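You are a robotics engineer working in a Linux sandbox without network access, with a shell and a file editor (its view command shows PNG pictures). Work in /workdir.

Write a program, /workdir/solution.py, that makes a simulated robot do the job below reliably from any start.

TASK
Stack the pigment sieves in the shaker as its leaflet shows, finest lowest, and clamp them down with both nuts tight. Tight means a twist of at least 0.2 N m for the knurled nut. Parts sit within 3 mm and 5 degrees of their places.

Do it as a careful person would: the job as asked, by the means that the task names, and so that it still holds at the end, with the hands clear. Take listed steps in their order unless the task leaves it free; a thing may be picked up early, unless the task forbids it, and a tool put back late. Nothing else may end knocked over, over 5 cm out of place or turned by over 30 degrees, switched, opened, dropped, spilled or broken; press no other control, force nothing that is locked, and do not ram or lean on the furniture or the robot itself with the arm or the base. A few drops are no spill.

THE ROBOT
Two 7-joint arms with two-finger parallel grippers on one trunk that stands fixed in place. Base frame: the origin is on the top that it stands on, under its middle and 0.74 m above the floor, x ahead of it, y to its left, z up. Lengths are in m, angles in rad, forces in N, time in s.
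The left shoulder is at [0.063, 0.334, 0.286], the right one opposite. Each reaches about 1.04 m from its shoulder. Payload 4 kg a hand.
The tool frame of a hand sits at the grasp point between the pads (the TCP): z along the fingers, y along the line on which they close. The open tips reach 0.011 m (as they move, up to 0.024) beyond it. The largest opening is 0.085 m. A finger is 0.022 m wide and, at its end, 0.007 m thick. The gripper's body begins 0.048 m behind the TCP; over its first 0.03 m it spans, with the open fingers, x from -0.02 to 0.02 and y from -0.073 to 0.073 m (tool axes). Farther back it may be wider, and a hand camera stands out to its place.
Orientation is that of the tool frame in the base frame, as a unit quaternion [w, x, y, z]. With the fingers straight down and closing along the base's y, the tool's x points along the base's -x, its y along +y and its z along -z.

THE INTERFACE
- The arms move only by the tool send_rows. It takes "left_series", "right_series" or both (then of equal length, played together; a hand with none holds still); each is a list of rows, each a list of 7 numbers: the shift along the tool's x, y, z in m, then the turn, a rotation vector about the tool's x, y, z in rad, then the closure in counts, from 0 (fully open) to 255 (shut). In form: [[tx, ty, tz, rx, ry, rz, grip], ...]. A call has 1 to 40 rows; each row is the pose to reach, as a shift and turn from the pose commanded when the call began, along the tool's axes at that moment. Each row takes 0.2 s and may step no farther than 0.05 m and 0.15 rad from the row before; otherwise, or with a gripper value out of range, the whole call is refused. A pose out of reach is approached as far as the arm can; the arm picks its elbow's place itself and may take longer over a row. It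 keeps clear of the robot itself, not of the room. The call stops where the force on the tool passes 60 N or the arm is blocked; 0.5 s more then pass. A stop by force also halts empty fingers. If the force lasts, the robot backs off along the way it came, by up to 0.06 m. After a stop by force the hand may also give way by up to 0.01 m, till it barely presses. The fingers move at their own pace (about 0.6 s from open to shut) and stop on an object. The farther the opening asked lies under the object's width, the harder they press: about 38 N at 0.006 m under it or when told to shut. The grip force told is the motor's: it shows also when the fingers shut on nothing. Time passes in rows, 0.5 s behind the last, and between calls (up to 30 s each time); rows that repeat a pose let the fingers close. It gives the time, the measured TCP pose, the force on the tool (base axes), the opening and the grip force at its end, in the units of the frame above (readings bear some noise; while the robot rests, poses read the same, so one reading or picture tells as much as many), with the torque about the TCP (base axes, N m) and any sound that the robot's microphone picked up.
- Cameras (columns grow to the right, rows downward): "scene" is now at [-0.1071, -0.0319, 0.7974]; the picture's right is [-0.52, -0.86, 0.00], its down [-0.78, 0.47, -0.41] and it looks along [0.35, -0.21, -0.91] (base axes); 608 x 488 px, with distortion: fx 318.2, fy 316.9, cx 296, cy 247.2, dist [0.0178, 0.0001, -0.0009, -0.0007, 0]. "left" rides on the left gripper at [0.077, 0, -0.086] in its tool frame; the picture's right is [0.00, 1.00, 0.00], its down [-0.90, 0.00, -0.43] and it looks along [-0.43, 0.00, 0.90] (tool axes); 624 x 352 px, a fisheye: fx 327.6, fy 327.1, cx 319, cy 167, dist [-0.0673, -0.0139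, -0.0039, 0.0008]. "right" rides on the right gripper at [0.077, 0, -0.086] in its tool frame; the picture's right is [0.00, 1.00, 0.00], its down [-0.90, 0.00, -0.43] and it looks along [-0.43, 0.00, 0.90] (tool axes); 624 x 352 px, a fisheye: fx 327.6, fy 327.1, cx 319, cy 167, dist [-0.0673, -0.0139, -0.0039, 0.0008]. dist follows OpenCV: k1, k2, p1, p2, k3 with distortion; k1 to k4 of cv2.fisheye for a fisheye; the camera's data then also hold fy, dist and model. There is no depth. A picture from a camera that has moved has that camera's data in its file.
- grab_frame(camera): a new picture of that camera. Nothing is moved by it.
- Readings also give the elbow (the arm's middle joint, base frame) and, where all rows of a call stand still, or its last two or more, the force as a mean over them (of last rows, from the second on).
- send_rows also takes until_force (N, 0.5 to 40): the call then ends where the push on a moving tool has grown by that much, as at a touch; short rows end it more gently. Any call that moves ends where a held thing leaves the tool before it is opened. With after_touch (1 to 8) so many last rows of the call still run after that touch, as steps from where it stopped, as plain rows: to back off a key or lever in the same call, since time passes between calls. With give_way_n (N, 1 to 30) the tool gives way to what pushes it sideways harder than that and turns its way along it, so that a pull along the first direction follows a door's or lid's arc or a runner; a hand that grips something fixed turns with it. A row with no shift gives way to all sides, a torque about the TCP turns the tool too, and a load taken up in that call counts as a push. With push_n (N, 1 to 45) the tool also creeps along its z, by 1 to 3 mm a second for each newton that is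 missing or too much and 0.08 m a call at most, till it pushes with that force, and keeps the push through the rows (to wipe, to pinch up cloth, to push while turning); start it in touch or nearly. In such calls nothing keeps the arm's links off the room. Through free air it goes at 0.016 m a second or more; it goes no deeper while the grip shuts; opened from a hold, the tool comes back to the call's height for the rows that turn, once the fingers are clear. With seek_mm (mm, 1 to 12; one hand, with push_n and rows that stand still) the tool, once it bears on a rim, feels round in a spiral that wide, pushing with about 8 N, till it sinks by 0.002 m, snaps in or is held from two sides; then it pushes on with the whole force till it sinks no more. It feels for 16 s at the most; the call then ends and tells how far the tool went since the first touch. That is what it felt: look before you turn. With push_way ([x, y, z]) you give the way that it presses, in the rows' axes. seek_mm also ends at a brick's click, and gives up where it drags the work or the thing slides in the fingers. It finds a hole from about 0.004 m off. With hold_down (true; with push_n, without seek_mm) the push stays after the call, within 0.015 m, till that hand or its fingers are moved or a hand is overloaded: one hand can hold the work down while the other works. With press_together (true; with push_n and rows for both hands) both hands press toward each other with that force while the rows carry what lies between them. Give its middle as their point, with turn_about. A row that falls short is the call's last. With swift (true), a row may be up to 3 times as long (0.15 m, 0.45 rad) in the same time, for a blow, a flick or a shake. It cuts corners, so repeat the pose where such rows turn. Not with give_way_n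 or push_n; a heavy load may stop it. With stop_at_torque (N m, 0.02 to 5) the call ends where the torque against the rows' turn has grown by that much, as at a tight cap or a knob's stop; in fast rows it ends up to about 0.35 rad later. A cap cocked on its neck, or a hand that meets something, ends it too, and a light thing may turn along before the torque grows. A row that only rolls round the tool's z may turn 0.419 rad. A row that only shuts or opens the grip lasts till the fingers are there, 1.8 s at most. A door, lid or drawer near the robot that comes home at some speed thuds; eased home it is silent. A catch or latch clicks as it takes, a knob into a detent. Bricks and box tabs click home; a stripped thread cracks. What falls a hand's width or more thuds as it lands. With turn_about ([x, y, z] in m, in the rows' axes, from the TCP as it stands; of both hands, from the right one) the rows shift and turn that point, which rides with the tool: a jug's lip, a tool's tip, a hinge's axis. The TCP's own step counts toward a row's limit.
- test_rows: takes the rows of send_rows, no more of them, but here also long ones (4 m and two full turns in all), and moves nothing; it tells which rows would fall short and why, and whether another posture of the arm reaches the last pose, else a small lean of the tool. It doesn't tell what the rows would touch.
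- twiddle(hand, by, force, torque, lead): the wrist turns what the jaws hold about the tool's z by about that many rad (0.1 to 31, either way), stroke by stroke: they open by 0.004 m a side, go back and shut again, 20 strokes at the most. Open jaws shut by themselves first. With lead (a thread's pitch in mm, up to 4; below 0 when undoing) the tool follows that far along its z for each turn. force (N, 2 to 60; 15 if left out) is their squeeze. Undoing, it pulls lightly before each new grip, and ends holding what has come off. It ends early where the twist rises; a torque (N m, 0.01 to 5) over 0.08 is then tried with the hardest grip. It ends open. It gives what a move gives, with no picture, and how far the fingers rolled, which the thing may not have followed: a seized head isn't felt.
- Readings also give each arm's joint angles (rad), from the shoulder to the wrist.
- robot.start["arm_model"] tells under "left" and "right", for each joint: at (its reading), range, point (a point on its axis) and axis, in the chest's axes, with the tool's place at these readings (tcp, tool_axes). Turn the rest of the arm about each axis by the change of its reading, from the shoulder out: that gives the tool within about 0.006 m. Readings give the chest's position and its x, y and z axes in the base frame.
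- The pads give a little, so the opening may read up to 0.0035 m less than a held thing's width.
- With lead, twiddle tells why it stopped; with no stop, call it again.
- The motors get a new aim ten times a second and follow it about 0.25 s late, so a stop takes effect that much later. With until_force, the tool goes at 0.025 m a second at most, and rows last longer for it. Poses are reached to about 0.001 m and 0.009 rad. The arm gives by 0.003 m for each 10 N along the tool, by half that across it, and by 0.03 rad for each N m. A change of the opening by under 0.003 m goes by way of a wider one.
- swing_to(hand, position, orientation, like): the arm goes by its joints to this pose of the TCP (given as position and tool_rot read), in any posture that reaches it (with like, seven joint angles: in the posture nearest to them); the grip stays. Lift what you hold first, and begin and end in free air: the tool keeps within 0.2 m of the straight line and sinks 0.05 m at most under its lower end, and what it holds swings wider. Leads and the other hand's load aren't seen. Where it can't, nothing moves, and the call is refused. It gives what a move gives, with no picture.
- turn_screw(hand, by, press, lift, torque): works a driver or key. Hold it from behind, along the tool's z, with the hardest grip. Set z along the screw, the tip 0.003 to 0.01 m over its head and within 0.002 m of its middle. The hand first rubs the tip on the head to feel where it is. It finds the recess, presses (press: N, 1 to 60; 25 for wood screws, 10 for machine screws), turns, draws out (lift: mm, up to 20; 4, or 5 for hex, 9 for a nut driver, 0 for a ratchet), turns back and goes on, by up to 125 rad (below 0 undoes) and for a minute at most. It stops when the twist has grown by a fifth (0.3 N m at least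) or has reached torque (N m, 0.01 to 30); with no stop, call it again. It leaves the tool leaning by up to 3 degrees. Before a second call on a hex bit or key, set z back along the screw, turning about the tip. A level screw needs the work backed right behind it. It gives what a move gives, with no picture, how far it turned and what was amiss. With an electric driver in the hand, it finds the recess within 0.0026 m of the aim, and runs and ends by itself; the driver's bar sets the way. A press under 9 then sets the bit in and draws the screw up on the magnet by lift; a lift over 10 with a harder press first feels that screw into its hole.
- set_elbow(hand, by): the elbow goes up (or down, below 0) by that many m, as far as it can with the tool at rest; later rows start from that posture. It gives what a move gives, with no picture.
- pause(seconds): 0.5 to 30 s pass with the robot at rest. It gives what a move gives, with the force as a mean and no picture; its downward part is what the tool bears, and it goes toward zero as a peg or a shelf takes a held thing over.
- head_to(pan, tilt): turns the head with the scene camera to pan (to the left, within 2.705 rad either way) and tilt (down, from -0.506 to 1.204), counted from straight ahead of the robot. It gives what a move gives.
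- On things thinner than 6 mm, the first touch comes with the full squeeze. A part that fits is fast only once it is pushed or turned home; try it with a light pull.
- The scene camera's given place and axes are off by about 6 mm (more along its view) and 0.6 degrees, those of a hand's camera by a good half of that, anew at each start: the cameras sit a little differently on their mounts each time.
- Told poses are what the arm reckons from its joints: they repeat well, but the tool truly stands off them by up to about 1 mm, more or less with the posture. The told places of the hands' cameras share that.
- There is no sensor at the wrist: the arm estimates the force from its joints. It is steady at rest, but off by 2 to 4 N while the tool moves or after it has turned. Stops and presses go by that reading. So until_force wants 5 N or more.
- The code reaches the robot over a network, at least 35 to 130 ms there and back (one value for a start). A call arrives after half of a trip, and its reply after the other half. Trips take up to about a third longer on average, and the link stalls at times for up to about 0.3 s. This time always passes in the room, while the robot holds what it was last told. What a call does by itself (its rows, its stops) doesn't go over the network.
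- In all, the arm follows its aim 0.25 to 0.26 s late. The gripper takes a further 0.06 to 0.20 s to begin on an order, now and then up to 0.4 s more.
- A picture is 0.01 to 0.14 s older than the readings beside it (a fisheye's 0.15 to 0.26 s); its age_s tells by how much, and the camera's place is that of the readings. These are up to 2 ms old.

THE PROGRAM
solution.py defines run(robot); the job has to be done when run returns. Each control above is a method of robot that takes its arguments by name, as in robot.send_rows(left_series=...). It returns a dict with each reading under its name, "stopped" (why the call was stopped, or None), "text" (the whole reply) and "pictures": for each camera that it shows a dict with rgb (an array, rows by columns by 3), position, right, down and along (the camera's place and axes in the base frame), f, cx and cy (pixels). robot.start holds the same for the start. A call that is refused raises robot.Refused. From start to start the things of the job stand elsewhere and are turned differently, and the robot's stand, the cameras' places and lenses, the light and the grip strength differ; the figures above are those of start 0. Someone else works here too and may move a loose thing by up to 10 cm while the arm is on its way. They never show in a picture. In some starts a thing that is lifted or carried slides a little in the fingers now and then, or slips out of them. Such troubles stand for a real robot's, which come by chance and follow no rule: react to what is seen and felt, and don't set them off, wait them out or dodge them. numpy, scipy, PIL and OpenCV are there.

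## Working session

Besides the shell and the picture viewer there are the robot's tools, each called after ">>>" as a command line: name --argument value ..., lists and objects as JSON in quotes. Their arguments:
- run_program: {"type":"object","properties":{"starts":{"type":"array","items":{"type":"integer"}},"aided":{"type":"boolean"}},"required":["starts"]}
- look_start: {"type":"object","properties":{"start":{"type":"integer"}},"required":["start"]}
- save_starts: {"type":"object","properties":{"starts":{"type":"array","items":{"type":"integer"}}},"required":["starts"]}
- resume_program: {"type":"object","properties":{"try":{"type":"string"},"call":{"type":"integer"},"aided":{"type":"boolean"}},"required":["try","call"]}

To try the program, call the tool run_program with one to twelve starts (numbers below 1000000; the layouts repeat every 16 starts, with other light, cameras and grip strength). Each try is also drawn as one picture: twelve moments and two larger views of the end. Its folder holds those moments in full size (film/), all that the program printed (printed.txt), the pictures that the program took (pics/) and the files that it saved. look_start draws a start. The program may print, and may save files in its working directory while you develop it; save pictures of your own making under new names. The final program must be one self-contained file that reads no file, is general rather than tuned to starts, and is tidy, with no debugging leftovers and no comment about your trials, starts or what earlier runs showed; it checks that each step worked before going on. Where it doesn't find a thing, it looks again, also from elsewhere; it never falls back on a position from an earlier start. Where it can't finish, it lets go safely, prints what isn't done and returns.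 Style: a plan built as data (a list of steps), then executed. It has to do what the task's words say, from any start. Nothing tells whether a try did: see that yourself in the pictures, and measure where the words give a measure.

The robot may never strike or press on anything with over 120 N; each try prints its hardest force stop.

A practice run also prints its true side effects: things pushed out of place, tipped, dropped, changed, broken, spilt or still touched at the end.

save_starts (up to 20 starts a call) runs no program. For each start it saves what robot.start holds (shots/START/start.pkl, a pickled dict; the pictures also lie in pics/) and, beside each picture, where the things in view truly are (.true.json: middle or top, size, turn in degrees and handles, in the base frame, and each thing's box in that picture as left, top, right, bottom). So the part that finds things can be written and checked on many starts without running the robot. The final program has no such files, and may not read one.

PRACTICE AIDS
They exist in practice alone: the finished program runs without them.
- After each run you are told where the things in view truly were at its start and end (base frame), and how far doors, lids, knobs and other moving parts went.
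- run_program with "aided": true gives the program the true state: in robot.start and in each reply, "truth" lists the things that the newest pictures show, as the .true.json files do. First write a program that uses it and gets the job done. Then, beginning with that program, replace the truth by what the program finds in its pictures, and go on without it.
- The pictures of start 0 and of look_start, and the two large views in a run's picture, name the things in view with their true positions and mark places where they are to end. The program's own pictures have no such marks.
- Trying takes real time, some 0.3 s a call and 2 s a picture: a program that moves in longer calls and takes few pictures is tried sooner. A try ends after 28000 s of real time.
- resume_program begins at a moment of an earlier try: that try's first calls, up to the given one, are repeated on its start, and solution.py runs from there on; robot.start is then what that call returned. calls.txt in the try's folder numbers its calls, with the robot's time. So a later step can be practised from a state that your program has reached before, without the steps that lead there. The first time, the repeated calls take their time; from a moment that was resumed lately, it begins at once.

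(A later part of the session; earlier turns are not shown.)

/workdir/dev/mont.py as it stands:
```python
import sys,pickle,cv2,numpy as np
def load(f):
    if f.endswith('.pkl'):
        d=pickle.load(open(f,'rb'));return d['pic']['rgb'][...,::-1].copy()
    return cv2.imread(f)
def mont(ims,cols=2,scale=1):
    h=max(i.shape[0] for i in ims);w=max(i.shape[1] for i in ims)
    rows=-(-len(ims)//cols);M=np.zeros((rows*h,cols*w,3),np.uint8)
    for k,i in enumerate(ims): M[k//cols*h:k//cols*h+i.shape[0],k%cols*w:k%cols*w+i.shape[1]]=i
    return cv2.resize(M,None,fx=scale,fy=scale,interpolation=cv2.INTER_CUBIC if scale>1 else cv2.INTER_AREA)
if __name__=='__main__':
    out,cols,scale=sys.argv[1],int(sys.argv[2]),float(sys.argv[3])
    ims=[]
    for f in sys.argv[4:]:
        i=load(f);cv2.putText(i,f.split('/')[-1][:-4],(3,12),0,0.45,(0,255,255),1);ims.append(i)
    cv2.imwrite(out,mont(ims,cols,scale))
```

View /workdir/v/a.png

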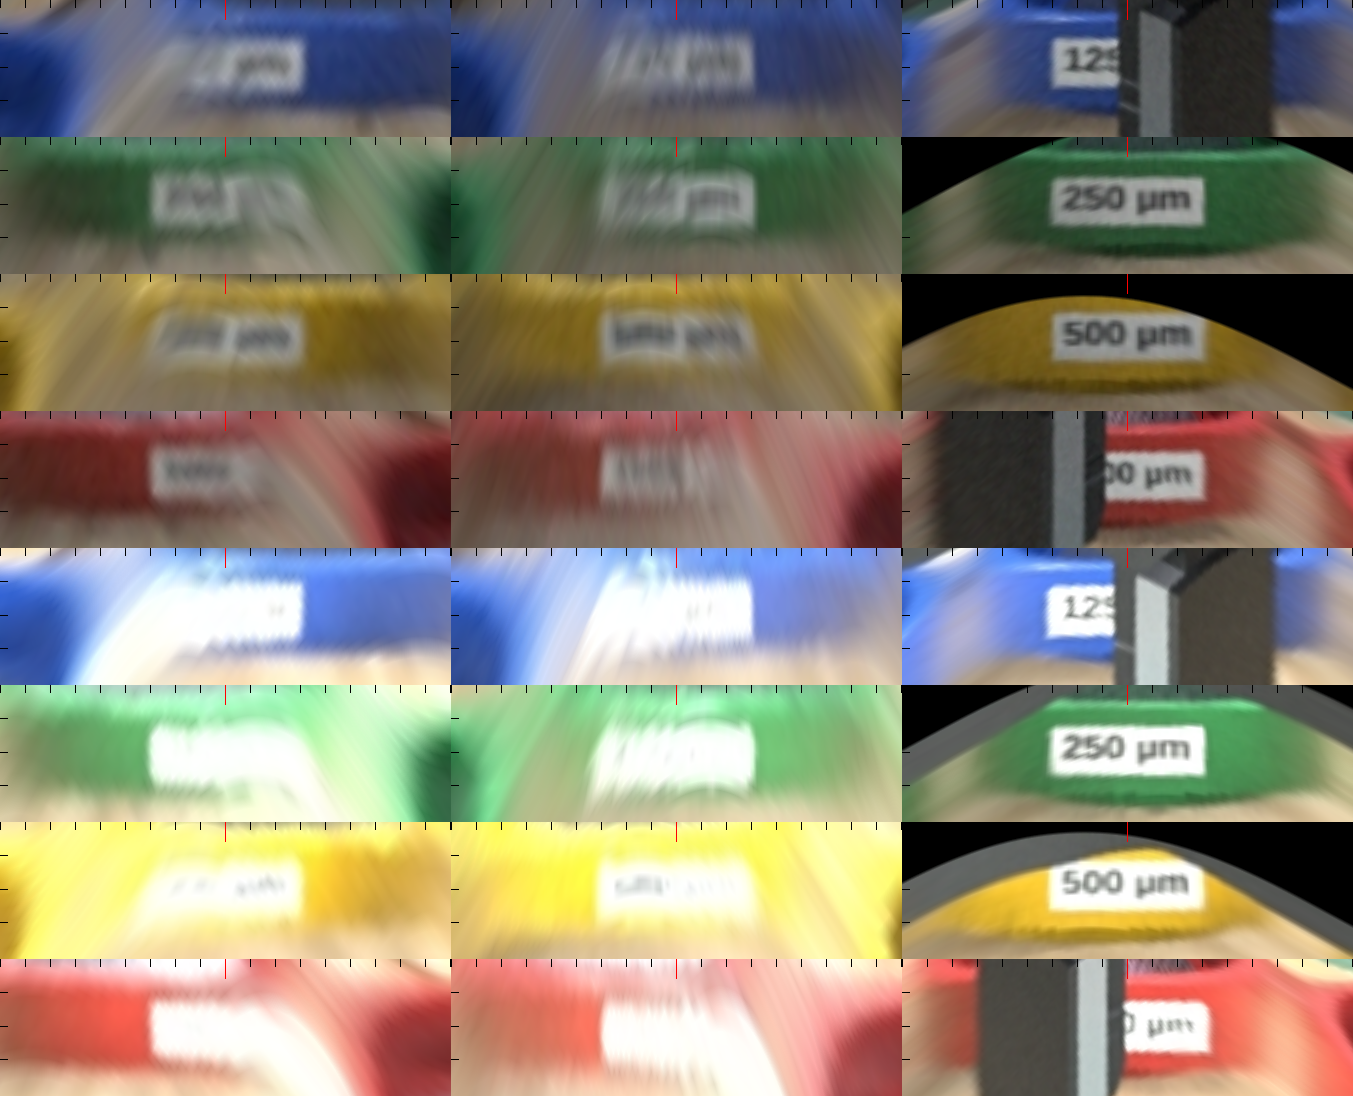

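```bash
cd /workdir/dev && ls -la && cat p1_geo.py
```

```text
total 136
drwxr-xr-x 2 agent agent  4096 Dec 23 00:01 .
drwxr-xr-x 8 agent agent  4096 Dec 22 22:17 ..
-rw-r--r-- 1 agent agent  1705 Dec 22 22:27 ba0.py
-rw-r--r-- 1 agent agent  1509 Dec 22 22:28 ba1.py
-rw-r--r-- 1 agent agent   228 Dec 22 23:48 crop.py
-rw-r--r-- 1 agent agent  1232 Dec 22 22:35 kin.py
-rwxr-xr-x 1 agent agent   210 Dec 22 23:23 lg.sh
-rw-r--r-- 1 agent agent  3159 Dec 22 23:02 lib0.py
-rw-r--r-- 1 agent agent   176 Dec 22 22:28 m0.npy
-rw-r--r-- 1 agent agent   256 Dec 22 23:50 m0b.npy
-rw-r--r-- 1 agent agent   812 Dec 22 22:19 mont.py
-rw-r--r-- 1 agent agent  6635 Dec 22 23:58 p1_geo.py
-rw-r--r-- 1 agent agent 15060 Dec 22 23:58 p2_vis.py
-rw-r--r-- 1 agent agent  4606 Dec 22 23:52 p3_arm.py
-rw-r--r-- 1 agent agent  1094 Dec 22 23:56 ref.pkl
-rw-r--r-- 1 agent agent  1077 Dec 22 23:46 t1.py
-rw-r--r-- 1 agent agent   383 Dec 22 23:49 t2.py
-rw-r--r-- 1 agent agent  1022 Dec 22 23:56 t3.py
-rw-r--r-- 1 agent agent  1644 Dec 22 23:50 t4.py
-rw-r--r-- 1 agent agent   673 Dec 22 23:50 t5.py
-rw-r--r-- 1 agent agent  1347 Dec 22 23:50 t6.py
-rw-r--r-- 1 agent agent  1307 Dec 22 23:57 t7.py
-rw-r--r-- 1 agent agent  1373 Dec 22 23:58 t8.py
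-rw-r--r-- 1 agent agent  1000 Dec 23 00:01 t8r.py
-rw-r--r-- 1 agent agent   660 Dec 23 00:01 t9.py
-rw-r--r-- 1 agent agent  1943 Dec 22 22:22 vis0.py
-rw-r--r-- 1 agent agent  2348 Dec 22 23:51 vt.py
-rw-r--r-- 1 agent agent  2120 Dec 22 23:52 wrap.py
-rw-r--r-- 1 agent agent  1146 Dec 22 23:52 x1.py
"""Stack the pigment sieves in their shaker and clamp them down with the two knurled nuts.

The order is the leaflet's: catch pan, the sieves from the finest to the coarsest, cover, clamp
bar, nuts. One hand does the work. Its camera finds each part by fitting the part's known outline
to the edges in a picture; it does so right before each grasp, in the hand, and after letting go.

Lengths are in m and angles in rad. A pose is a 4 x 4 matrix in the base frame.
"""
from collections import namedtuple

import cv2
import numpy as np
from scipy.spatial.transform import Rotation

MM = 0.001
DEG = np.pi / 180
UP = np.array([0.0, 0.0, 1.0])


# ---------------------------------------------------------------------------------- poses

def pose(position=(0, 0, 0), turn=(0, 0, 0)):
    """The pose with this position and rotation vector."""
    matrix = np.eye(4)
    matrix[:3, :3] = Rotation.from_rotvec(turn).as_matrix()
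    matrix[:3, 3] = position
    return matrix


def apply(matrix, points):
    return np.asarray(points, float) @ matrix[:3, :3].T + matrix[:3, 3]


def moved_to(matrix, position):
    return pose(np.asarray(position) - matrix[:3, 3]) @ matrix


def raised(matrix, by):
    return pose(by * UP) @ matrix


def at_height(matrix, z):
    return raised(matrix, z - matrix[2, 3])


def heading(angle):
    return np.array([np.cos(angle), np.sin(angle), 0.0])


def bearing(vector):
    return np.arctan2(vector[1], vector[0])


def wrapped(angle, period=2 * np.pi):
    return (angle + period / 2) % period - period / 2


def tilt_of(matrix):
    return np.arccos(np.clip(matrix[2, 2], -1, 1))


def turn_of(matrix):
    return Rotation.from_matrix(matrix[:3, :3]).as_rotvec()


def apart(a, b):
    """The distance between two poses as seen from above."""
    return norm(a[:2, 3] - b[:2, 3])


inverse = np.linalg.inv
norm = np.linalg.norm


class Prism(namedtuple("Prism", "z0 z1 r hx hy x y", defaults=(0, 0, 0, 0, 0))):
    """An upright solid from z0 to z1: the rectangle of half sides hx, hy at x, y, grown by r."""

    def loop(self, z):
        """Points round the solid at this height."""
        count = 48 if self.r else 4
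        angles = (np.arange(count) + 0.5) * 2 * np.pi / count
        c, s = np.cos(angles), np.sin(angles)
        return np.column_stack([self.x + self.hx * np.sign(c) + self.r * c,
                                self.y + self.hy * np.sign(s) + self.r * s, np.full(count, z)])

    def corners(self):
        return np.vstack([self.loop(self.z0), self.loop(self.z1)])

    def bevelled(self, across, down):
        """Two solids whose hull is this one with its upper and lower edges taken off."""
        return [self._replace(z0=self.z0 + down, z1=self.z1 - down), self._replace(r=self.r - across)]

    def distance(self, points):
        """How far the points are from the solid; negative inside it."""
        q = np.abs(points[..., :2] - [self.x, self.y]) - [self.hx, self.hy]
        side = norm(np.maximum(q, 0), axis=-1) + np.minimum(q.max(-1), 0) - self.r
        end = np.maximum(self.z0 - points[..., 2], points[..., 2] - self.z1)
        return np.hypot(np.maximum(side, 0), np.maximum(end, 0)) + np.minimum(np.maximum(side, end), 0)


# ---------------------------------------------------------------------------------- the kit

BOARD_Z = 0.009             # top of the board on which the kit lies
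POST_X = 0.060              # the posts stand this far from the shaker's middle
POST_TOP = 0.1695

# A colour: a measure made of the logarithms of red, green and blue that is higher on the thing
# than beside it, and the drop of that measure which counts as a clear edge.
COLOURS = {
    "dark": (lambda r, g, b: -np.exp((r + g) / 4), 0.07),
    "steel": (lambda r, g, b: b - 0.65 * r, 0.06),
    "blue": (lambda r, g, b: 1 - np.exp(np.maximum(r, g) - b), 0.18),
    "green": (lambda r, g, b: 1 - np.exp(0.7 * r + 0.3 * b - g), 0.12),
    "yellow": (lambda r, g, b: 1 - np.exp(b - np.minimum(r, g)), 0.14),
    "red": (lambda r, g, b: 1 - np.exp(g - r), 0.14),
}
PURITY = {"blue": 0.33, "green": 0.3, "yellow": 0.38, "red": 0.38}     # the least measure on the thing itself

# An edge that shows in pictures: the "hull" round some solids, the nearer "mouth" of one, or the
# "window" that can be seen through from the top of the first to the bottom of the last.
Edge = namedtuple("Edge", "form colour solids")
Shape = namedtuple("Shape", "kind solids edges")

WALL, FOOT = Prism(0.008, 0.034, 0.038), Prism(0, 0.008, 0.034)
BORE, MESH = Prism(0.008, 0.034, 0.035), Prism(0.008, 0.008, 0.031)
PLATE = Prism(0, 0.012, 0.003, hx=0.077, hy=0.047)
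SEAT = Prism(0.012, 0.018, 0.041)
POSTS = [Prism(0.012, POST_TOP, 0.004, x=x) for x in (-POST_X, POST_X)]
FLANGE, KNOB, SPIGOT = Prism(0.007, 0.010, 0.038), Prism(0.010, 0.034, 0.007), Prism(0, 0.007, 0.0345)
BEAM = Prism(0, 0.008, hx=0.075, hy=0.014)
KNURL, COLLAR, THREAD = Prism(0.005, 0.015, 0.0128), Prism(0, 0.005, 0.008), Prism(0, 0.015, 0.0042)

SHAKER = Shape("shaker", [PLATE, SEAT, *POSTS], [Edge("hull", "dark", PLATE.bevelled(0.003, 0.0022))])
PAN = Shape("ring", [WALL, FOOT], [Edge("mouth", "steel", [WALL])])
COVER = Shape("cover", [FLANGE, KNOB, SPIGOT], [Edge("mouth", "steel", [FLANGE])])
BAR = Shape("bar", [BEAM], [Edge("hull", "dark", [BEAM])])
NUT = Shape("nut", [KNURL, COLLAR], [Edge("hull", "yellow", [*KNURL.bevelled(MM, MM), COLLAR]),
                                     Edge("mouth", "dark", [THREAD])])


def sieve(colour):
    return Shape("ring", [WALL, FOOT], [Edge("hull", colour, [WALL, FOOT]), Edge("window", colour, [BORE, MESH])])


# The outline of the open finger pads in the tool frame.
PADS = Shape("pads", [], [Edge("hull", "dark", [Prism(-0.022, 0.0105, hx=0.0097, hy=0.00415, x=-0.0009, y=y)])
                          for y in (-0.04665, 0.04665)])


def finger_tip(opening):
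    """How far the finger tips reach beyond the TCP."""
    return 0.024 - 0.057 * (1 - np.sqrt(1 - (opening / 0.114 - 0.094) ** 2))


def finger_solids(opening):
    """Pads, finger ends and linkages in the tool frame."""
    tip, inner = finger_tip(opening), opening / 2

    def pair(z0, z1, hx, y0, y1):
        return [Prism(z0, z1, hx=hx, hy=(y1 - y0) / 2, y=side * (y0 + y1) / 2) for side in (-1, 1)]

    return (pair(tip - 0.038, tip, 0.011, inner, inner + 0.0075)
            + pair(tip - 0.038, tip - 0.007, 0.007, inner + 0.0075, inner + 0.015)
            + pair(-0.07, tip - 0.038, 0.010, inner + 0.004, inner + 0.018)
            + pair(-0.09, tip - 0.040, 0.008, inner + 0.018, inner + 0.035)
            + pair(-0.09, tip - 0.058, 0.014, inner + 0.004, max(0.062, inner + 0.032)))
```

```bash
cd /workdir/dev && cat p2_vis.py
```

```text
# ---------------------------------------------------------------------------------- seeing

class Camera:
    """What is learnt about the hand's camera: how it sits on its mount, and its colour balance."""

    def __init__(self):
        self.mount = None       # its pose in a frame at the TCP that has the camera's told axes
        self.gains = None

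    def balanced(self, rgb, fingers):
        """The picture with the colour cast taken out; the black fingers serve as the grey card."""
        rgb = rgb.astype(np.float32) / 255
        if self.gains is None:
            level = cv2.GaussianBlur(rgb.sum(2), (0, 0), 2)[fingers]
            low, high = np.percentile(level, [10, 40])
            grey = rgb[fingers][(level >= low) & (level <= high)].mean(0)
            light = ((grey + 0.055) / 1.055) ** 2.4
            self.gains = ((light.mean() / light) ** (1 / 2.4)).astype(np.float32)
        return (rgb + 0.055) * self.gains


class View:
    """A picture of the hand's fisheye camera, with the geometry to measure in it."""

    def __init__(self, picture, hand, opening, camera):
        self.picture, self.hand, self.camera = picture, hand, camera
        axes = np.column_stack([picture["right"], picture["down"], picture["along"]])
        self.told = pose(hand[:3, 3], Rotation.from_matrix(axes).as_rotvec())
        if camera.mount is None:
            camera.mount = pose(apply(inverse(self.told), picture["position"]))
        self.size = picture["rgb"].shape[:2]
        self.fingers = [apply(hand, solid.corners()) for solid in finger_solids(opening)]
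        rgb = camera.balanced(picture["rgb"], self.covered(self.fingers))
        self.logs = np.log(cv2.GaussianBlur(rgb, (0, 0), 0.6))
        self.measures = {}

    @property
    def eye(self):
        return self.told @ self.camera.mount

    def measure(self, colour):
        if colour not in self.measures:
            self.measures[colour] = COLOURS[colour][0](*np.moveaxis(self.logs, 2, 0))
        return self.measures[colour]

    def project(self, points, eye=None):
        local = apply(inverse(self.eye if eye is None else eye), points)
        radius = np.hypot(local[..., 0], local[..., 1]) + 1e-12
        angle = np.minimum(np.arctan2(radius, local[..., 2]), 1.4)
        scale = angle * np.polyval([*self.picture["dist"][::-1], 1], angle ** 2) / radius
        focal = np.array([self.picture["f"], self.picture["fy"]])
        return local[..., :2] * scale[..., None] * focal + [self.picture["cx"], self.picture["cy"]]

    def hull(self, points, spacing=3.0):
        """Points along the outline of a convex body, about `spacing` pixels apart."""
        local = apply(inverse(self.eye), points)
        flat = local[:, :2] / np.maximum(local[:, 2:], 0.005)
        loop = points[cv2.convexHull(1000 * flat.astype(np.float32), returnPoints=False).ravel()]
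        loop = np.vstack([loop, loop[:1]])
        run = np.r_[0, np.cumsum(norm(np.diff(self.project(loop), axis=0), axis=1))]
        steps = np.linspace(0, run[-1], int(np.clip(run[-1] / spacing, 16, 200)), endpoint=False)
        return np.column_stack([np.interp(steps, run, loop[:, i]) for i in range(3)])

    def covered(self, bodies, margin=0):
        """A mask of the pixels that these convex bodies cover."""
        mask = np.zeros(self.size, np.uint8)
        for points in bodies:
            cv2.fillPoly(mask, [np.round(self.project(self.hull(points))).astype(np.int32)], 1)
        return cv2.dilate(mask, np.ones((2 * margin + 1,) * 2, np.uint8)) > 0

    def clear(self, bodies=()):
        """A mask of the pixels in which neither the fingers nor these bodies are in the way."""
        rows, columns = np.indices(self.size)
        mask = np.hypot(columns - self.picture["cx"], rows - self.picture["cy"]) < 0.92 * self.picture["f"]
        mask[:3] = mask[-3:] = mask[:, :3] = mask[:, -3:] = False
        return (mask & ~self.covered([*self.fingers, *bodies], 3)).astype(np.float32)


def sample(image, pixels):
    """The image's values at these (column, row) places; 0 outside it."""
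    grid = pixels.astype(np.float32).reshape(-1, pixels.shape[-2], 2)
    values = cv2.remap(image, grid, None, cv2.INTER_LINEAR)
    return values.reshape(pixels.shape[:-1] + image.shape[2:])


# Points of an edge in the part's frame, their pixels, and their normals away from the colour.
Trace = namedtuple("Trace", "colour points pixels normals share")


def traces(view, shape, place, clear):
    """The visible edges of a shape at this pose."""
    found = []
    for form, colour, solids in shape.edges:
        ends = [apply(place, solids[0].loop(solids[0].z1)), apply(place, solids[-1].loop(solids[-1].z0))]
        near, far = sorted(ends, key=lambda loop: norm(loop.mean(0) - view.eye[:3, 3]))
        whole = apply(place, np.vstack([solid.corners() for solid in solids]))
        points = view.hull(whole if form == "hull" else near)
        pixels = view.project(points)
        along = np.roll(pixels, -1, 0) - np.roll(pixels, 1, 0)
        normals = along[:, ::-1] * [1, -1] / (norm(along, axis=1, keepdims=True) + 1e-9)
        keep = sample(clear, pixels) > 0.99
        if colour == "dark":
            keep &= points[:, 2] > BOARD_Z + 4 * MM     # lower down it merges with its own shadow
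        if form == "window":
            beyond = view.project(view.hull(far)).astype(np.float32)
            keep &= [cv2.pointPolygonTest(beyond, tuple(pixel), False) > 0 for pixel in pixels]
            normals = -normals
        found.append(Trace(colour, apply(inverse(place), points[keep]), pixels[keep], normals[keep], keep.mean()))
    return found


def edge_strength(view, trace, pixels, reach):
    """From 0 to 1 for each point: how clearly the colour ends there."""
    image, step = view.measure(trace.colour), reach * trace.normals
    drop = sample(image, pixels - step) - sample(image, pixels + step)
    return np.tanh(np.maximum(drop, 0) / COLOURS[trace.colour][1] / 2)


def sweep(view, shape, place, changes, clear, reach=1.5):
    """Of the poses `change @ place`, the one whose edges are clearest."""
    places = np.asarray(changes) @ place
    scores = np.zeros(len(places))
    for trace in traces(view, shape, place, clear):
        if len(trace.points):
            points = trace.points @ places[:, :3, :3].transpose(0, 2, 1) + places[:, None, :3, 3]
            pixels = view.project(points)
            seen = sample(clear, pixels)
            scores += (seen * edge_strength(view, trace, pixels, reach) + 0.25 * (1 - seen)).sum(1)
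    return places[scores.argmax()]


def shifts(first, second, counts=(8, 8)):
    """Poses that shift over a grid with these two steps."""
    i, j = np.mgrid[-counts[0]:counts[0] + 1, -counts[1]:counts[1] + 1].reshape(2, -1, 1)
    changes = np.tile(np.eye(4), (len(i), 1, 1))
    changes[:, :3, 3] = i * np.asarray(first) + j * np.asarray(second)
    return changes


def edge_offsets(view, trace, reach):
    """How many pixels beyond each point the edge in the picture lies, and how clear it is."""
    steps = np.arange(-reach - 1.5, reach + 1.6, 0.5)
    across = trace.pixels[:, None] + steps[:, None] * trace.normals[:, None]
    along = (trace.normals[:, ::-1] * [1, -1])[:, None]
    profile = np.mean([sample(view.measure(trace.colour), across + k * along) for k in (-1, 0, 1)], 0)
    drop, steps = profile[:, :-4] - profile[:, 4:], steps[3:-3]
    before, middle, after = drop[:, :-2], drop[:, 1:-1], drop[:, 2:]
    peaks = np.where((middle > before) & (middle >= after), middle, 0)
    best = np.arange(len(peaks)), (peaks * np.exp(-0.5 * (steps / reach) ** 2)).argmax(1)
    bend = np.maximum(2 * middle[best] - before[best] - after[best], 1e-6)
    offsets = steps[best[1]] + np.clip(0.25 * (after[best] - before[best]) / bend, -0.25, 0.25)
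    return offsets, np.clip(3 * peaks[best] / COLOURS[trace.colour][1] - 0.5, 0, 1)


class Target:
    """A shape whose pose is sought. It may be off its first guess by about `slack`: three shifts
    and three turns in `frame`. `sights` are views, each with the mask in which it can be seen."""

    def __init__(self, shape, guess, slack, sights, frame=None):
        self.shape, self.guess, self.sights = shape, guess, sights
        self.frame = pose(guess[:3, 3]) if frame is None else frame
        self.slack = np.r_[slack, 0.3]          # the last: pixels by which blur swells an outline
        self.change = np.zeros(7)

    def place(self, extra=0):
        change = self.change + extra
        return self.frame @ pose(change[:3], change[3:6]) @ inverse(self.frame) @ self.guess

    def edges(self, reach):
        for view, clear in self.sights:
            for trace in traces(view, self.shape, self.place(), clear):
                if len(trace.points):
                    offsets, weights = edge_offsets(view, trace, reach)
                    yield view, trace, offsets - self.change[6], weights

    def agreement(self):
        """The share of the expected edges that the pictures do show."""
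        edges = list(self.edges(3))
        if sum(trace.share for _, trace, _, _ in edges) < 0.3:
            return 0.0
        return np.concatenate([weights * (np.abs(offsets) < 1.3) for _, _, offsets, weights in edges]).mean()


def fit(targets, reaches=(5, 3, 2, 2), camera=None):
    """Move the targets until their edges lie on those in the pictures; with `camera`, its mount too."""
    mount_slack = np.repeat([4 * MM, 0.5 * DEG], 3) if camera else np.zeros(6)
    slack = np.concatenate([target.slack for target in targets] + [mount_slack])
    nudge = 1e-5
    for reach in reaches:
        rows, misses, trust = [], [], []
        for index, target in enumerate(targets):
            place = target.place()
            nudged = [target.place(step) for step in nudge * np.eye(7)[:6]]
            for view, trace, offsets, weights in target.edges(reach):
                def slope(pixels):
                    return ((pixels - trace.pixels) * trace.normals).sum(1) / nudge

                block = np.zeros((len(slack), len(offsets)))
                block[7 * index:7 * index + 6] = [slope(view.project(apply(p, trace.points))) for p in nudged]
                block[7 * index + 6] = 1
                if camera:
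                    eyes = [view.eye @ pose(step[:3], step[3:]) for step in nudge * np.eye(6)]
                    block[-6:] = [slope(view.project(apply(place, trace.points), eye)) for eye in eyes]
                rows.append(block.T * slack)
                misses.append(offsets)
                trust.append(weights)
        if not rows:
            return
        rows, misses, trust = np.vstack(rows), np.concatenate(misses), np.concatenate(trust)
        so_far = np.concatenate([target.change for target in targets] + [np.zeros(6)]) / np.maximum(slack, 1e-9)
        step = np.zeros(len(slack))
        for spread in np.geomspace(reach, 0.25 * reach, 5):
            weighted = rows.T * trust / (1 + ((misses - rows @ step) / spread) ** 2) ** 2
            step = np.linalg.solve(weighted @ rows + np.eye(len(slack)), weighted @ misses - so_far)
        step *= slack
        for index, target in enumerate(targets):
            target.change += step[7 * index:7 * index + 7]
        if camera:
            camera.mount = camera.mount @ pose(step[-6:-3], step[-3:])


def proposals(view, shape, stances, middle, radius, clear, count):
    """The likeliest poses of a shape within `radius` of `middle`, from a map of the table.

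    A stance is a pose at x = y = 0: one way in which the shape may rest.
    """
    cell = 2 * MM
    ticks = np.arange(-radius - 0.1, radius + 0.1, cell)
    x, y = np.meshgrid(middle[0] + ticks, middle[1] + ticks)
    colour, solid = shape.edges[0].colour, shape.solids[0]
    top = apply(stances[0], solid.corners())[:, 2].max()
    pixels = view.project(np.stack([x, y, np.full_like(x, top)], -1))
    seen = cv2.erode(sample(clear, pixels), np.ones((5, 5)))
    slopes = np.array(np.gradient(cv2.GaussianBlur(sample(view.measure(colour), pixels), (0, 0), 1.2)))
    slopes *= seen / (norm(slopes, axis=0) + COLOURS[colour][1] / 4)
    scores = []
    for stance in stances:
        outline = apply(stance, solid.corners())[:, :2] / cell
        half = int(np.abs(outline).max()) + 5
        patch = np.zeros((2 * half + 1,) * 2, np.float32)
        cv2.fillConvexPoly(patch, cv2.convexHull(np.round(16 * (outline + half)).astype(np.int32)), 1, shift=4)
        wanted = np.array(np.gradient(cv2.GaussianBlur(patch, (0, 0), 1)))
        wanted /= norm(wanted, axis=0).sum()
        scores.append(sum(cv2.filter2D(s, -1, w) for s, w in zip(slopes, wanted)))
    which, score = np.argmax(scores, 0), np.max(scores, 0)
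    score[np.hypot(x - middle[0], y - middle[1]) > radius] = 0
    peaks = np.argwhere((score == cv2.dilate(score, np.ones((13, 13)))) & (score > 0.12))
    peaks = sorted(map(tuple, peaks), key=lambda peak: -score[peak])[:count]
    return [pose([x[peak], y[peak], 0]) @ stances[which[peak]] for peak in peaks]


SLIDING = np.r_[10 * MM, 10 * MM, 0, 0, 0, 8 * DEG]
FREE = np.r_[8 * MM, 8 * MM, 8 * MM, 8 * DEG, 8 * DEG, 8 * DEG]


def pads_target(view):
    return Target(PADS, view.hand, np.zeros(6), [(view, np.ones(view.size, np.float32))])


def align_with_pads(view):
    """Shift the camera's mount until the open fingers show where they are."""
    pads = pads_target(view)
    right, down, along = view.eye[:3, :3].T
    grid = [pose(depth * along) @ shifts(0.7 * MM * right, 0.7 * MM * down, (20, 20)) for depth in np.arange(-5, 6) * 3 * MM]
    seen = sweep(view, PADS, view.hand, np.vstack(grid), pads.sights[0][1], 2)
    view.camera.mount = inverse(view.told) @ view.hand @ inverse(seen) @ view.eye
    pads = Target(PADS, view.hand, FREE * [1, 1, 1, 0, 0, 0], pads.sights)
    fit([pads])
    view.camera.mount = inverse(view.told) @ view.hand @ inverse(pads.place()) @ view.eye


def true_to_colour(view, shape, place, clear):
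    """Whether the outline is as strongly coloured as the shape should be."""
    trace = traces(view, shape, place, clear)[0]
    inside, outside = (sample(view.logs, trace.pixels + reach * trace.normals) for reach in (-2, 2))
    if trace.colour in PURITY:
        return np.percentile(COLOURS[trace.colour][0](*inside.T), 60) > PURITY[trace.colour]
    return np.median(np.ptp(inside, axis=1)) < 0.3 and np.median(np.ptp(outside, axis=1)) < 0.5


def spot(view, shape, stances, middle, radius, clear, count=4):
    """Where a picture shows the shape: (agreement, pose) pairs, the best first."""
    found = []
    grid = shifts([2 * MM, 0, 0], [0, 2 * MM, 0], (11, 11))
    for place in proposals(view, shape, stances, middle, radius, clear, count):
        target = Target(shape, sweep(view, shape, place, grid, clear, 2.5), SLIDING, [(view, clear)])
        fit([target], (7, 4, 3, 2))
        agreement = target.agreement()
        if agreement > 0.25 and true_to_colour(view, shape, target.place(), clear):
            found.append((agreement, target.place()))
    return sorted(found, key=lambda pair: -pair[0])
```

```bash
cd /workdir/dev && cat p3_arm.py && cat x1.py && cat wrap.py && cat vt.py
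```

```text
# ---------------------------------------------------------------------------------- moving

class Trouble(Exception):
    """A step did not go as it should."""


class Dropped(Trouble):
    """The part has left the fingers."""


FLIP = np.diag([-1.0, 1.0, -1.0, 1.0])
WIDE = 0.085                # the fingers fully open
CRUISE_Z = 0.225            # at this height the empty hand clears everything on the table
WRIST = 0.3095              # from the wrist's middle to the TCP


def pointing_down(position, yaw, lean=(0, 0, 0)):
    """The tool's pose with its camera on the side opposite to `yaw`, leaning by a rotation vector."""
    return pose(position, lean) @ pose(turn=yaw * UP) @ FLIP


class Arm:
    """One arm, moved along straight lines between tool poses."""

    def __init__(self, robot, side):
        self.robot, self.side = robot, side
        self.shoulder = np.add(robot.start["chest position"], robot.start["arm_model"][side]["point"][1])
        self.camera = Camera()
        self.holding = False
        self.read(robot.start)
        self.aim = self.pose
        self.closure = self.counts(self.opening)

    @staticmethod
    def counts(opening):
        return float(np.interp(opening, [0, 0.018, 0.035, 0.052, 0.069, WIDE], [255, 200, 150, 100, 50, 0]))

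    def read(self, reply):
        w, x, y, z = reply[self.side + "_tool_rot"]
        self.pose = pose(reply[self.side + "_position"], Rotation.from_quat([x, y, z, w]).as_rotvec())
        self.opening = reply[self.side + "_opening"]
        if self.holding and self.opening < 1.5 * MM:
            self.holding, self.aim = False, self.pose
            raise Dropped("it slipped out of the fingers")
        return reply

    def coordinates(self, tool):
        """Position, lean and yaw of a pose; the yaw is counted as the wrist can turn to it."""
        axis = np.cross(-UP, tool[:3, 2])
        lean = axis / max(norm(axis), 1e-9) * np.arctan2(norm(axis), -tool[2, 2])
        yaw = turn_of(pose(turn=-lean) @ tool @ FLIP)[2]
        return np.r_[tool[:3, 3], lean, self.easy_yaw(tool) + wrapped(yaw - self.easy_yaw(tool))]

    def easy_yaw(self, tool):
        """The yaw at which the last joint is in the middle of its range."""
        return np.pi + bearing(tool[:3, 3] - self.shoulder)

    def strain(self, tool):
        return abs(self.coordinates(tool)[6] - self.easy_yaw(tool))

    def reaches(self, tool):
        span = norm(apply(tool, [0, 0, -WRIST]) - self.shoulder)
        return 0.253 < span < 0.70 and self.strain(tool) < 140 * DEG

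    def between(self, start, end, stride, eased=False):
        """Poses from start to end, no more than `stride` (and 4 rad for each m of it) apart."""
        a, b = self.coordinates(start), self.coordinates(end)
        length = max(norm((b - a)[:3]), (norm((b - a)[3:6]) + abs((b - a)[6])) / 4)
        count = max(1, int(np.ceil(length / stride * (np.pi / 2 if eased else 1))))
        shares = np.arange(1, count + 1) / count
        if eased:
            shares = (1 - np.cos(np.pi * shares)) / 2
        return [pointing_down(c[:3], c[6], c[3:6]) for c in a + shares[:, None] * (b - a)]

    def send(self, poses, **options):
        """Go through these poses. True if the last was reached, False if the arm was stopped."""
        for first in range(0, len(poses), 40):
            chunk = poses[first:first + 40]
            steps = [inverse(self.aim) @ tool for tool in chunk]
            rows = [[*step[:3, 3].tolist(), *turn_of(step).tolist(), self.closure] for step in steps]
            reply = self.read(self.robot.send_rows(**{self.side + "_series": rows}, **options))
            self.aim = chunk[-1]
            miss = inverse(self.aim) @ self.pose
            if reply["stopped"] or "push_n" in options:
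                self.aim = self.pose
                return False
            if norm(miss[:3, 3]) > 6 * MM or norm(turn_of(miss)) > 2.5 * DEG:
                self.aim = self.pose
                raise Trouble("the arm fell short of its pose")
        return True

    def move(self, *way):
        """Go through free air along these poses."""
        stride = 0.03 if self.holding else 0.036
        poses = [tool for start, end in zip((self.aim, *way), way) for tool in self.between(start, end, stride, True)]
        if not self.send(poses):
            raise Trouble("the arm was stopped on its way")

    def look(self):
        self.read(self.robot.pause(seconds=0.6))
        picture = self.robot.grab_frame(camera=self.side)["pictures"][self.side]
        return View(picture, self.pose, min(self.opening, WIDE), self.camera)
def run(robot):
    a=Arm(robot,'right');l=Arm(robot,'left')
    l.move(moved_to(l.pose,[.42,.25,.36]))
    T=pointing_down([.36,-.33,.30],np.pi);x,y,z,w=Rotation.from_matrix(T[:3,:3]).as_quat()
    r=a.read(robot.swing_to(hand='right',position=T[:3,3].tolist(),orientation=[w,x,y,z],like=[0,0,0,1.9,0,1.2,0]));a.aim=T
    LOG(r['text'])
    def go(p,y):
        T=pointing_down(p,y*DEG);a.move(T);e=(a.pose[:3,3]-p)*1000
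        v=a.look();LOG('ERR',e,(a.pose[:3,3]-p)*1000,turn_of(a.pose@inverse(T))*1000)
    a.look()
    for p,y in [((.33,-.18,.225),180),((.33,-.48,.225),180),((.31,-.43,.225),90),((.31,-.27,.225),90),((.31,-.39,.225),270),((.31,-.23,.225),270),((.35,-.2,.225),225),((.35,-.46,.225),135),((.41,-.46,.225),180),((.41,-.46,.08),180),((.41,-.45,.08),90),((.41,-.36,.08),270),((.41,-.21,.08),270),((.41,-.2,.08),180),((.41,-.2,.08),90)]:
        go(np.array(p),y)
    p=np.array([.41,-.2,.08])
    for d in ([1,0,0],[0,1,0],[-.5,0,0],[0,-.5,0],[0,0,-10],[2,2,0],[0,0,-10]):
        p=p+np.array(d)*MM;a.move(pointing_down(p,90*DEG));e=(a.pose[:3,3]-p)*1000;a.read(robot.pause(seconds=.6));LOG('SMALL',d,e,(a.pose[:3,3]-p)*1000)


# ================= development wrapper (not part of the program) =================
import pickle as _pk, traceback as _tb
def LOG(*a):
    with np.printoptions(precision=2,suppress=True,linewidth=250): print(*a,file=open('log.txt','a'))
class _Spy:
    def __init__(s,r): s.r=r;s.start=r.start;s.Refused=r.Refused;s.n=0;s.last=r.start;s.truth=r.start.get('truth');s.seen={}
    def __getattr__(s,name):
        def call(**kw):
            rep=getattr(s.r,name)(**kw);s.n+=1
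            if name=='grab_frame':
                l=s.last;q=l['right_tool_rot'];s.truth=rep.get('truth')
                _pk.dump(dict(pic=rep['pictures'][kw['camera']],p=np.array(l['right_position']),R=Rotation.from_quat([*q[1:],q[0]]).as_matrix(),truth=s.truth,opening=l['right_opening']),open(f'{s.n:03d}.pkl','wb'))
                ch=[]
                for t in s.truth or []:
                    if 'tilt' not in t: continue
                    k=(t['name'],*t['centre'],t['tilt'],t['yaw'])
                    if k not in s.seen and s.seen: ch.append(f"{t['name'].split()[-1]}{[round(1000*x) for x in t['centre']]}y{t['yaw']:.0f}t{t['tilt']}".replace(' ',''))
                for t in s.truth or []:
                    if 'tilt' in t: s.seen[(t['name'],*t['centre'],t['tilt'],t['yaw'])]=1
                LOG(f'#{s.n} PIC',*ch)
            elif name=='test_rows': LOG(f'#{s.n} test',rep['text'][:300])
            else:
                s.last=rep;h='left' if 'left_series' in kw else 'right'
                o={k:(len(v) if k.endswith('series') else v) for k,v in kw.items() if k not in('hand','position','orientation','like')}
                f=lambda k,m=1,d=1:str([round(x*m,d) for x in rep[h+k]]).replace(' ','')
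                LOG(f"#{s.n} t={rep['time_s']} {name[:5]} {list(o.values())} p={f('_position',1000)} F={f('_contact_force')} op={rep[h+'_opening']*1000:.1f} q={f('_joint angles',1,2)}",rep.get('fingers rolled',''),(rep['stopped'] or '')[:110])
            return rep
        return call
_run=run
def run(robot):
    global SPY
    SPY=_Spy(robot)
    try: _run(SPY)
    except Exception: LOG(_tb.format_exc());raise
exec(open('/workdir/dev/p1_geo.py').read()+open('/workdir/dev/p2_vis.py').read())
import pickle,glob,time,sys
from mont import mont
np.set_printoptions(precision=2,suppress=True,linewidth=200)
def loadv(f,cam):
    d=pickle.load(open(f,'rb'));H=np.eye(4);H[:3,:3]=d['R'];H[:3,3]=d['p']
    v=View(d['pic'],H,d.get('opening',.085),cam);v.truth=d.get('truth');v.name=f.split('/')[-1][:-4];v.opening=d.get('opening',.085);return v
def draw(view,items=(),S=2,clear=None,box=None,bodies=()):
    im=cv2.resize(view.picture['rgb'][...,::-1],None,fx=S,fy=S,interpolation=cv2.INTER_CUBIC)
    P=lambda p:tuple(np.round((p+.5)*S-.5).astype(int).tolist())
    for b in bodies: cv2.polylines(im,[np.round((view.project(view.hull(b))+.5)*S-.5).astype(np.int32)],True,(255,0,255),1)
    for it in items:
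        sh,pl=it[:2]
        for t in traces(view,sh,pl,it[2] if len(it)>2 else view.clear()):
            if not len(t.points): continue
            o,w=edge_offsets(view,t,3)
            for p,oo,ww in zip(t.pixels,o,w): cv2.circle(im,P(p),0 if S<3 else 1,(0,255,0) if ww>.5 and abs(oo)<1.3 else (255,0,255),-1)
    if box: im=im[box[1]*S:box[3]*S,box[0]*S:box[2]*S].copy()
    cv2.putText(im,getattr(view,'name',''),(3,12),0,.45,(0,255,255),1)
    return im
SH=dict(base=SHAKER,pan=PAN,blue=sieve('blue'),green=sieve('green'),yellow=sieve('yellow'),red=sieve('red'),cover=COVER,bar=BAR,nutL=NUT,nutR=NUT)
XY=dict(pan=[.206,-.085],blue=[.321,-.575],green=[.261,-.19],yellow=[.241,-.475],red=[.336,-.09],cover=[0.201,-0.575],bar=[.416,-.33],nutL=[.391,-.186],nutR=[.391,-.474],base=[.271,-.33])
T0={k:pose([*XY[k],.019 if k=='bar' else .009],[0,0,np.pi/2]) for k in XY}
def bodies(k,T): return [apply(T,s.corners()) for s in SH[k].solids]
def clear0(v,k,T=T0): return v.clear([b for j in T if j!=k for b in bodies(j,T[j])]+(bodies('base',T['base'])[2:] if k=='base' else []))
def mv(M): return np.r_[M[:3,3],turn_of(M)]*1000
def padfit(v):
    pads=finger_solids(v.opening)[:2];F=v.fingers;v.fingers=F[2:]
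    u=Target(Shape('t',pads,[Edge('hull','dark',[p]) for p in pads]),v.hand,[.003,.003,.003,0,0,.02],[(v,v.clear(bodies('base',T0['base'])))],frame=v.hand);fit([u],(6,5,3,2,2));v.fingers=F
    return u
def rough(V,cam):
    Ts=[Target(SH[k],T0[k],[.001,.001,0,0,0,.01],[(v,clear0(v,k)) for v in V]) for k in ('base','bar')];fit(Ts,(14,10,8,5,3),cam)
```

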